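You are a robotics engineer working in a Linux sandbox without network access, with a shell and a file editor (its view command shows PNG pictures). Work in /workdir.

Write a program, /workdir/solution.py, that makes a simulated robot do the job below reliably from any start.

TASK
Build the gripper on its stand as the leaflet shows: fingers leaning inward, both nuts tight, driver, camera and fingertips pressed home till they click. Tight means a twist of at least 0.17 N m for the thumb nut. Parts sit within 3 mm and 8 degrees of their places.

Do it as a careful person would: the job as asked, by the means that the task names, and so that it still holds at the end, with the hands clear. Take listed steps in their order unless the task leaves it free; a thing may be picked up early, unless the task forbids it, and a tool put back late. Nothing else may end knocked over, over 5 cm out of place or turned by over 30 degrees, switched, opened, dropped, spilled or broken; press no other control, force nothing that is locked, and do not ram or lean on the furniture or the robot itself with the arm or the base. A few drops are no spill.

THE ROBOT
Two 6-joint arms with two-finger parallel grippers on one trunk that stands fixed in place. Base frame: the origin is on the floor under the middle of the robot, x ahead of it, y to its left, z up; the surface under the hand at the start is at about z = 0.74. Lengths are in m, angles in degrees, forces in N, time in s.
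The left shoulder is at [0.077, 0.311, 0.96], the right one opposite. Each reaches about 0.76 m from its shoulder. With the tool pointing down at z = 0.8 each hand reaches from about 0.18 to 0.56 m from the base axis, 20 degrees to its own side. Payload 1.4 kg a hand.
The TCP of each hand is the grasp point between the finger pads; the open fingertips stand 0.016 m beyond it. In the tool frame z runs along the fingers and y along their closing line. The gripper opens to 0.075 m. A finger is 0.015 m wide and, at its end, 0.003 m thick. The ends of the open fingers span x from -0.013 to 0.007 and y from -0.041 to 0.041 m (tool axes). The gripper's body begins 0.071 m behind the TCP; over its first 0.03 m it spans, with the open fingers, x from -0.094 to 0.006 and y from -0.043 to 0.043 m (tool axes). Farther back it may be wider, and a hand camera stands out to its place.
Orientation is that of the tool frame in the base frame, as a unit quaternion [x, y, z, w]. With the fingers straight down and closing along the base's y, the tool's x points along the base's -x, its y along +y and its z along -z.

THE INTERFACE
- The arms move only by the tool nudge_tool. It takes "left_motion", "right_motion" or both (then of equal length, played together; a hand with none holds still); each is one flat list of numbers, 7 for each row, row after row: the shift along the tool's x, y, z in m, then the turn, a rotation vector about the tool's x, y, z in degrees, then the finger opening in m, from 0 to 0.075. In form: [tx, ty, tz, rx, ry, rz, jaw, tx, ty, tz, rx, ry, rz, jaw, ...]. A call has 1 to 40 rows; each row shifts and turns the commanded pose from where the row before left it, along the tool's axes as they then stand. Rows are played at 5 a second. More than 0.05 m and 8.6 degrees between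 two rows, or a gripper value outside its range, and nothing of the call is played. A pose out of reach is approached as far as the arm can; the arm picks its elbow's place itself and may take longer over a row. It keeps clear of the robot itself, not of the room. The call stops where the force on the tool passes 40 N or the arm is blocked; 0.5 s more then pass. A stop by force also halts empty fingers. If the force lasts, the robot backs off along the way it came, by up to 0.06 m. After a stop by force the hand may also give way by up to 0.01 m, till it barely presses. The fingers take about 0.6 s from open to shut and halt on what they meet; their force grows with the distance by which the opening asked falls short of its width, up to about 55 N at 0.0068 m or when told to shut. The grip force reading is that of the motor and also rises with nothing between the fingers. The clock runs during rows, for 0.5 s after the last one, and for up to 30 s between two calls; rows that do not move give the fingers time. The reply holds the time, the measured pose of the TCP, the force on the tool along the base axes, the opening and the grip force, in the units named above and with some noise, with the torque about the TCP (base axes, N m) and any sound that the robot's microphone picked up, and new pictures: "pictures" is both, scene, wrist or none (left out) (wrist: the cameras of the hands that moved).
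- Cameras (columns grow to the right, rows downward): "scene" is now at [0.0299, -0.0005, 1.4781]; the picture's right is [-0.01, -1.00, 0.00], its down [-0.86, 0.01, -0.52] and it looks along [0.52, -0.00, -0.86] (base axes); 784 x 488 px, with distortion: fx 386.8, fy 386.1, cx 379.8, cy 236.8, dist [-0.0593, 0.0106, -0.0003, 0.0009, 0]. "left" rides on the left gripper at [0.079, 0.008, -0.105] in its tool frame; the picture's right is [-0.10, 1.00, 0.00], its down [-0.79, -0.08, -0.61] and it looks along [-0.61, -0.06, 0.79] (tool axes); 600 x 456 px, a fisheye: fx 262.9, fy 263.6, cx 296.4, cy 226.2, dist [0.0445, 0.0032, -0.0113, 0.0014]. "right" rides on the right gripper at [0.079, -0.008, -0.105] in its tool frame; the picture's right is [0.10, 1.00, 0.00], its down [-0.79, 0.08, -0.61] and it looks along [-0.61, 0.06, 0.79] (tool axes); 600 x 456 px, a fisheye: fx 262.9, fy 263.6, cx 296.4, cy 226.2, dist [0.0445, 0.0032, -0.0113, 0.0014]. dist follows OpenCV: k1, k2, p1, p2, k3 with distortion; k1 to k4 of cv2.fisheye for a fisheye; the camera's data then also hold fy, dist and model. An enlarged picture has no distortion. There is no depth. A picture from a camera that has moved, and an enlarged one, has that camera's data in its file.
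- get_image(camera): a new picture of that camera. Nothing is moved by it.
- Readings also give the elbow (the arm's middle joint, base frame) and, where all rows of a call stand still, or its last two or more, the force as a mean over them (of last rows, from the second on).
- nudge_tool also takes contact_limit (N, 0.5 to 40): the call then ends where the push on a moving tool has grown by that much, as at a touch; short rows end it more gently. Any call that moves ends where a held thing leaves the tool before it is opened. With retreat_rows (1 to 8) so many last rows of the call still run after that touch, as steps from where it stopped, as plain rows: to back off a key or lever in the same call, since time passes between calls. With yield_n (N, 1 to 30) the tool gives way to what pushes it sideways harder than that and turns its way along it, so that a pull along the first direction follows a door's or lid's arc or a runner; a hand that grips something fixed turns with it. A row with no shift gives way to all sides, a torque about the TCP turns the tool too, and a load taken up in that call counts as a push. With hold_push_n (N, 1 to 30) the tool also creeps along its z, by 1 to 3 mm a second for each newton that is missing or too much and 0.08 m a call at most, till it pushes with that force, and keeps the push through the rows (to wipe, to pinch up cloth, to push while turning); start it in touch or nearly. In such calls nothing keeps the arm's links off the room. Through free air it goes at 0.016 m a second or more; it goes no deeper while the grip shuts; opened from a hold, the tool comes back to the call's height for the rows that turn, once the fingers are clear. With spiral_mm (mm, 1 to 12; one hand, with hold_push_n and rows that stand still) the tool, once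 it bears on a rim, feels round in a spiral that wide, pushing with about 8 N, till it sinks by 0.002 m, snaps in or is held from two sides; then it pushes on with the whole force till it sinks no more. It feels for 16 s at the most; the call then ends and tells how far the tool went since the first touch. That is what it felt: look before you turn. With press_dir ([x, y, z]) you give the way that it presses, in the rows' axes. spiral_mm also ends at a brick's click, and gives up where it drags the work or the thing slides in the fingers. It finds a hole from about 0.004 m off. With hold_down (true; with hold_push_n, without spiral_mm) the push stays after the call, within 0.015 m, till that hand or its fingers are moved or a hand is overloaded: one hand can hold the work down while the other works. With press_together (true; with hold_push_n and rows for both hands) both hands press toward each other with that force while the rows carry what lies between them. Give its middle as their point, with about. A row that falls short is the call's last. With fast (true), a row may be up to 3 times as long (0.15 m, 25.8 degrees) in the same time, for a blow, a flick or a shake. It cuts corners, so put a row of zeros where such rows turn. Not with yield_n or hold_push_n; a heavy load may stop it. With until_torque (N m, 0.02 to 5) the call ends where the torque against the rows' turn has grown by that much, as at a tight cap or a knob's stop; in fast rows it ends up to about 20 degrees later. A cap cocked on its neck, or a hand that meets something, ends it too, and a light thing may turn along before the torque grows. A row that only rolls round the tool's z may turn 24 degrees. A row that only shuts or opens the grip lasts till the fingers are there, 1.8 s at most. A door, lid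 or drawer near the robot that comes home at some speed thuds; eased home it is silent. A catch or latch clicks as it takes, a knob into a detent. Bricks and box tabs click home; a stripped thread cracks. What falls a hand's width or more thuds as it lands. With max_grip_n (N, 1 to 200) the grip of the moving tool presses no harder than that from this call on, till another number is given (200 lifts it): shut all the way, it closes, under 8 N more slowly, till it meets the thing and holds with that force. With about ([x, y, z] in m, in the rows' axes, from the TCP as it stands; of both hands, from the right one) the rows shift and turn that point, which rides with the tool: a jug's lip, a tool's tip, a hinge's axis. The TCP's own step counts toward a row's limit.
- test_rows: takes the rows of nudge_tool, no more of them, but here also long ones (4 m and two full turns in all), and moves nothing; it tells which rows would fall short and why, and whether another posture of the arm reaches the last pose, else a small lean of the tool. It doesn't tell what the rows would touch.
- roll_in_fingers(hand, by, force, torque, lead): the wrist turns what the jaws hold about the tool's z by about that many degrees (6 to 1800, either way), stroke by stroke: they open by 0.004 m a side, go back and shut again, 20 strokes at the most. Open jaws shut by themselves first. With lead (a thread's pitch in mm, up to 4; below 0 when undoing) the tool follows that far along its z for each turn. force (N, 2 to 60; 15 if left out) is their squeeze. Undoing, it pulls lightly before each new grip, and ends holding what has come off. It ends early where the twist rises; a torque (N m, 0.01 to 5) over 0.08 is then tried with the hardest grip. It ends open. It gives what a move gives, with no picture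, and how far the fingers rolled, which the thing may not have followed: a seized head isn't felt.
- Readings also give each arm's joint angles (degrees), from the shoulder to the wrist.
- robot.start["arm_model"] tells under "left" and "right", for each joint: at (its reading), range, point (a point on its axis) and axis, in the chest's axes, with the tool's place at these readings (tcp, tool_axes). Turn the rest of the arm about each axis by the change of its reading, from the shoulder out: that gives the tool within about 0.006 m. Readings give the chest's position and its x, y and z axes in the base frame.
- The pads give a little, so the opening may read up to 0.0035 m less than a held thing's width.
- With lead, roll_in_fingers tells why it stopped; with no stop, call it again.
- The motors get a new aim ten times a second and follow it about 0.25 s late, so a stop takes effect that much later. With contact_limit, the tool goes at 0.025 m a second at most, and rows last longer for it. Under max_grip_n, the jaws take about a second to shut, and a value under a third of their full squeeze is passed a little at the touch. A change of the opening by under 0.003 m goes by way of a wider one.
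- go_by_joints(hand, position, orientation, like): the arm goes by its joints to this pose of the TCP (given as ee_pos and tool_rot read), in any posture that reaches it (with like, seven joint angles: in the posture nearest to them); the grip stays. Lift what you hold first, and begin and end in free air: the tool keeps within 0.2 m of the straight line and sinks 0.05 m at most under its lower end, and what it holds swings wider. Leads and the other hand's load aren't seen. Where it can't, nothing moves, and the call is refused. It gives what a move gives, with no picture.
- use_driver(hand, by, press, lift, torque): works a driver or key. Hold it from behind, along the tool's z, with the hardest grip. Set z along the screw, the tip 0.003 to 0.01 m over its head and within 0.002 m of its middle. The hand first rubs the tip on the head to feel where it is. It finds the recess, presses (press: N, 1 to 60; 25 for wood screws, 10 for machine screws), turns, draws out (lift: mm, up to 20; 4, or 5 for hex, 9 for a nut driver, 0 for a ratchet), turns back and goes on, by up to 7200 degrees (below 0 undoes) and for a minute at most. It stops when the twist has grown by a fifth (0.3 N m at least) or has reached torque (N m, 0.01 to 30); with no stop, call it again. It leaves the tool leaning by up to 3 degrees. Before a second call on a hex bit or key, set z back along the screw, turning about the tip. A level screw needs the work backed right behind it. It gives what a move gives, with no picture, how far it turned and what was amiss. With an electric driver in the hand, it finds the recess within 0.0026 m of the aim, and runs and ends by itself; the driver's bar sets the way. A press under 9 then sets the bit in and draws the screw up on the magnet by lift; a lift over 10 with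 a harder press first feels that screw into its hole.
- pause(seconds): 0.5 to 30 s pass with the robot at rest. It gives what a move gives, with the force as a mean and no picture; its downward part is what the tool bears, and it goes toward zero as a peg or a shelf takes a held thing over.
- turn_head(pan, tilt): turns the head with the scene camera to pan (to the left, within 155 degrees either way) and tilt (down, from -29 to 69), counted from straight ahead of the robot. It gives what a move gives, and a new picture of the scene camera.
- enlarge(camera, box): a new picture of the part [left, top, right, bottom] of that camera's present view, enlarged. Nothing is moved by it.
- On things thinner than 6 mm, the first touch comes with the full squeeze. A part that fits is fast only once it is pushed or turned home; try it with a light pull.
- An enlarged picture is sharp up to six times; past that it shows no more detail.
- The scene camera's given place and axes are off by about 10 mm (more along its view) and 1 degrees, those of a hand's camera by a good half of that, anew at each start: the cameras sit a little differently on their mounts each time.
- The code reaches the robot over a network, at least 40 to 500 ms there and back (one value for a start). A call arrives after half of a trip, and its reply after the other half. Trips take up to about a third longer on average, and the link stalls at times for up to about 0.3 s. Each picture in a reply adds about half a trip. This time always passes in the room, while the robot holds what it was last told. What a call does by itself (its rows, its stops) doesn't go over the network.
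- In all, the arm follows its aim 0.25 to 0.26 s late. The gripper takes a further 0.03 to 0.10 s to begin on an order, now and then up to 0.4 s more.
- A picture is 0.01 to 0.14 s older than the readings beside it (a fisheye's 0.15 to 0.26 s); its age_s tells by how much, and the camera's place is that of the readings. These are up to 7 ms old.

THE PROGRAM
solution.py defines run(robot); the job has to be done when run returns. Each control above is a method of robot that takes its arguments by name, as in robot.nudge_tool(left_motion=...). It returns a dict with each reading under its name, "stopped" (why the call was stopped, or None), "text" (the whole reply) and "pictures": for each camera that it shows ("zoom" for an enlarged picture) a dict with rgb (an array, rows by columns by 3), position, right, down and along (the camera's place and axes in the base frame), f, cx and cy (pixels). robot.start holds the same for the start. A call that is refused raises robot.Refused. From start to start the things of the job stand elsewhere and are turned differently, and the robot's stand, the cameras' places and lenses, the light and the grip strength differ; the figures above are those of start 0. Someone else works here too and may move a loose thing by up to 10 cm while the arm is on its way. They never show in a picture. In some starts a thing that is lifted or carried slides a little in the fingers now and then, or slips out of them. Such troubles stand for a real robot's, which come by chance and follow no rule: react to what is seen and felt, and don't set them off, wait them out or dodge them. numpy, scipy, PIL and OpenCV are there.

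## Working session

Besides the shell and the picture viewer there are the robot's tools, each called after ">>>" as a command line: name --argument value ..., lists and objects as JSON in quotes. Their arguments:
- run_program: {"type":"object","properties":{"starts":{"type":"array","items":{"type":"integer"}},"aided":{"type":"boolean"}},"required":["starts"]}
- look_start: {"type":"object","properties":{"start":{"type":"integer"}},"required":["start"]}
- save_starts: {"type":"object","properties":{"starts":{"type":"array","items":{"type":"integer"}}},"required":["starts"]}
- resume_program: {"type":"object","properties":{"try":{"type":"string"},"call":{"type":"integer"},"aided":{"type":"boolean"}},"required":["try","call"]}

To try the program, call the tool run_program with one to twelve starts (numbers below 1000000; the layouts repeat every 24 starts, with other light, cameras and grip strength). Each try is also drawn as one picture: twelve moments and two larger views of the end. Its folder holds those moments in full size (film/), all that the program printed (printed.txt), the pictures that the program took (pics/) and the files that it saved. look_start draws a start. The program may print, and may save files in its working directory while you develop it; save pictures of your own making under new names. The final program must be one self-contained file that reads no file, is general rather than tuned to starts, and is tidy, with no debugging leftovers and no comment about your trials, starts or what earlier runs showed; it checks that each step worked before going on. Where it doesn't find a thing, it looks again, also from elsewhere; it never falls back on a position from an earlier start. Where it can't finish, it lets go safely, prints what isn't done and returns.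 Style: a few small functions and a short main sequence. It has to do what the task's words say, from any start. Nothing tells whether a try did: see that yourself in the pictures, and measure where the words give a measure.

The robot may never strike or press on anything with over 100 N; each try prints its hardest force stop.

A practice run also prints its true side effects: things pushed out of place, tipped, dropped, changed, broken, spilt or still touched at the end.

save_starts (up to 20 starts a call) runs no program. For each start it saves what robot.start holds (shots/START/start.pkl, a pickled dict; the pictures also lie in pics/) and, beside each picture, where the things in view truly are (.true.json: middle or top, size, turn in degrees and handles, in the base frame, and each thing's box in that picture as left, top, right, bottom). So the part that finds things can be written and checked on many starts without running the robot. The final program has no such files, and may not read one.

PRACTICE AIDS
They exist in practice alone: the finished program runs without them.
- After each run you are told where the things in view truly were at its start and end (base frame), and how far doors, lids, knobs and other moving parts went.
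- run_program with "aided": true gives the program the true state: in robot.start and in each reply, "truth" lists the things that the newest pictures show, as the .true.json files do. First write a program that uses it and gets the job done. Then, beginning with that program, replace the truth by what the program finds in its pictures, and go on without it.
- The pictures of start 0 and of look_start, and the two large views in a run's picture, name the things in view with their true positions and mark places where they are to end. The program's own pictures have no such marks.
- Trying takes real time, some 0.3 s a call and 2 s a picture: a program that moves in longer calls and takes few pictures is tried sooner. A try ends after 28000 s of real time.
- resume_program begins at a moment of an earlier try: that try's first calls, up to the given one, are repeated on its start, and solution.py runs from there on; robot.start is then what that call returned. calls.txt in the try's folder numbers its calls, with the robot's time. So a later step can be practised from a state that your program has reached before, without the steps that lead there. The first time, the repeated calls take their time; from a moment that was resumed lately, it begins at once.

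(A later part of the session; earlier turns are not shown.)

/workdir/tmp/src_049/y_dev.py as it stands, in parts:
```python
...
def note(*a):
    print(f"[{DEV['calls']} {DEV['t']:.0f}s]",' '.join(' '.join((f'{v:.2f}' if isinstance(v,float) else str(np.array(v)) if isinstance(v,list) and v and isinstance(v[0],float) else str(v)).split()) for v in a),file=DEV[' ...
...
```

View /workdir/runs/049_start178/film.png

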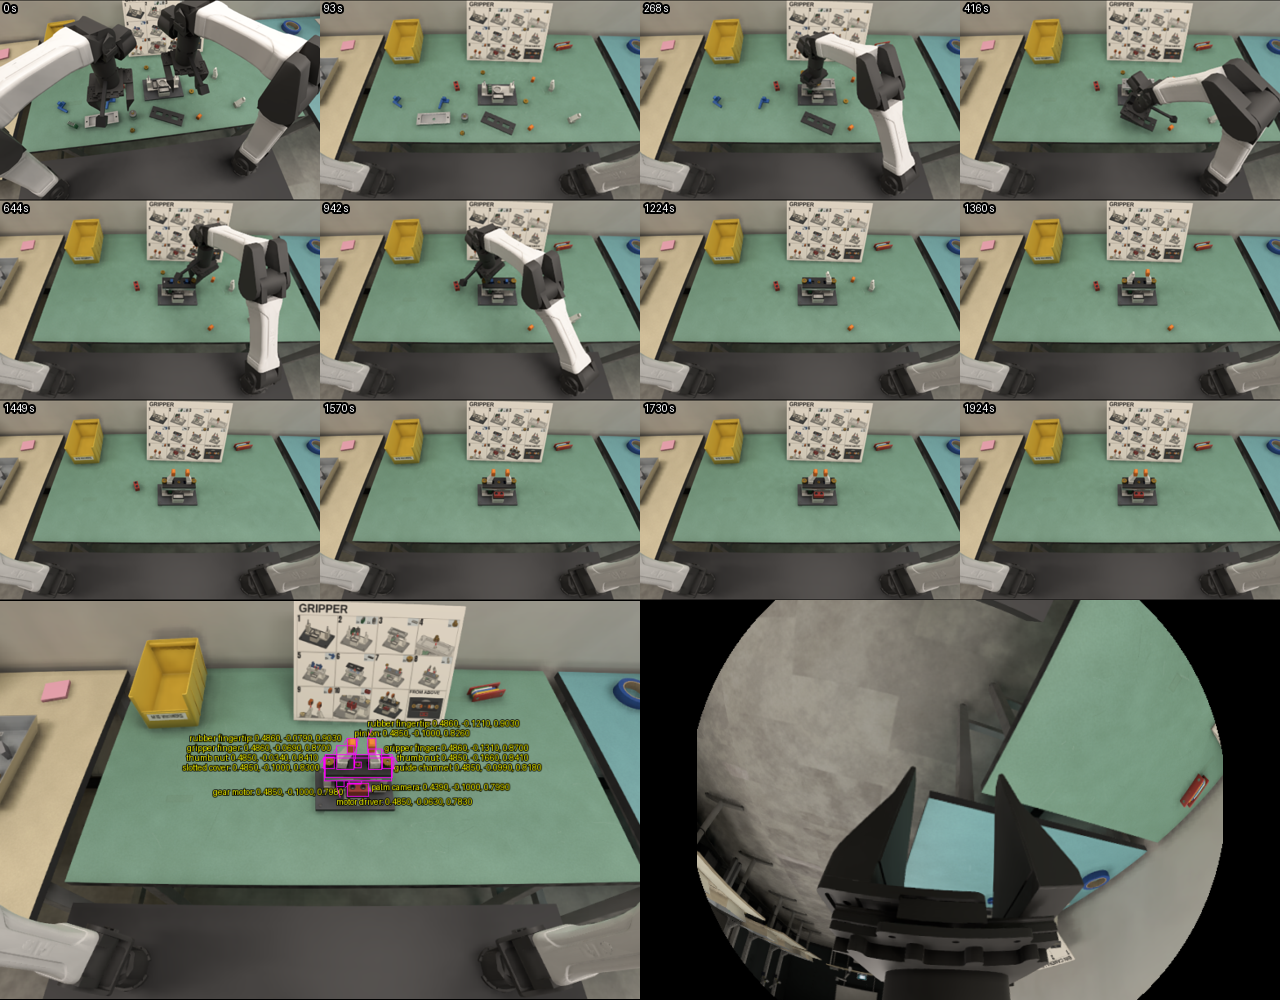

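```bash
cd /workdir && cmp solution.py runs/049_start178/solution.py && echo same; grep -c "DEV\|note(\|truth\|pickle\|open(" solution.py; head -20 solution.py
```

```text
same
0
"""Builds the rack-and-pinion gripper on its stand, in the order of the leaflet."""
import re

import cv2
import numpy as np
from scipy.spatial import ConvexHull
from scipy.spatial.transform import Rotation

# ---------------------------------------------------------------- poses

TABLE_Z = 0.74
HANDS = ("left", "right")
EX, EY, EZ = np.eye(3)


def rot(vector):
    """Rotation matrix of a rotation vector in radians."""
    return cv2.Rodrigues(np.asarray(vector, float))[0]
```

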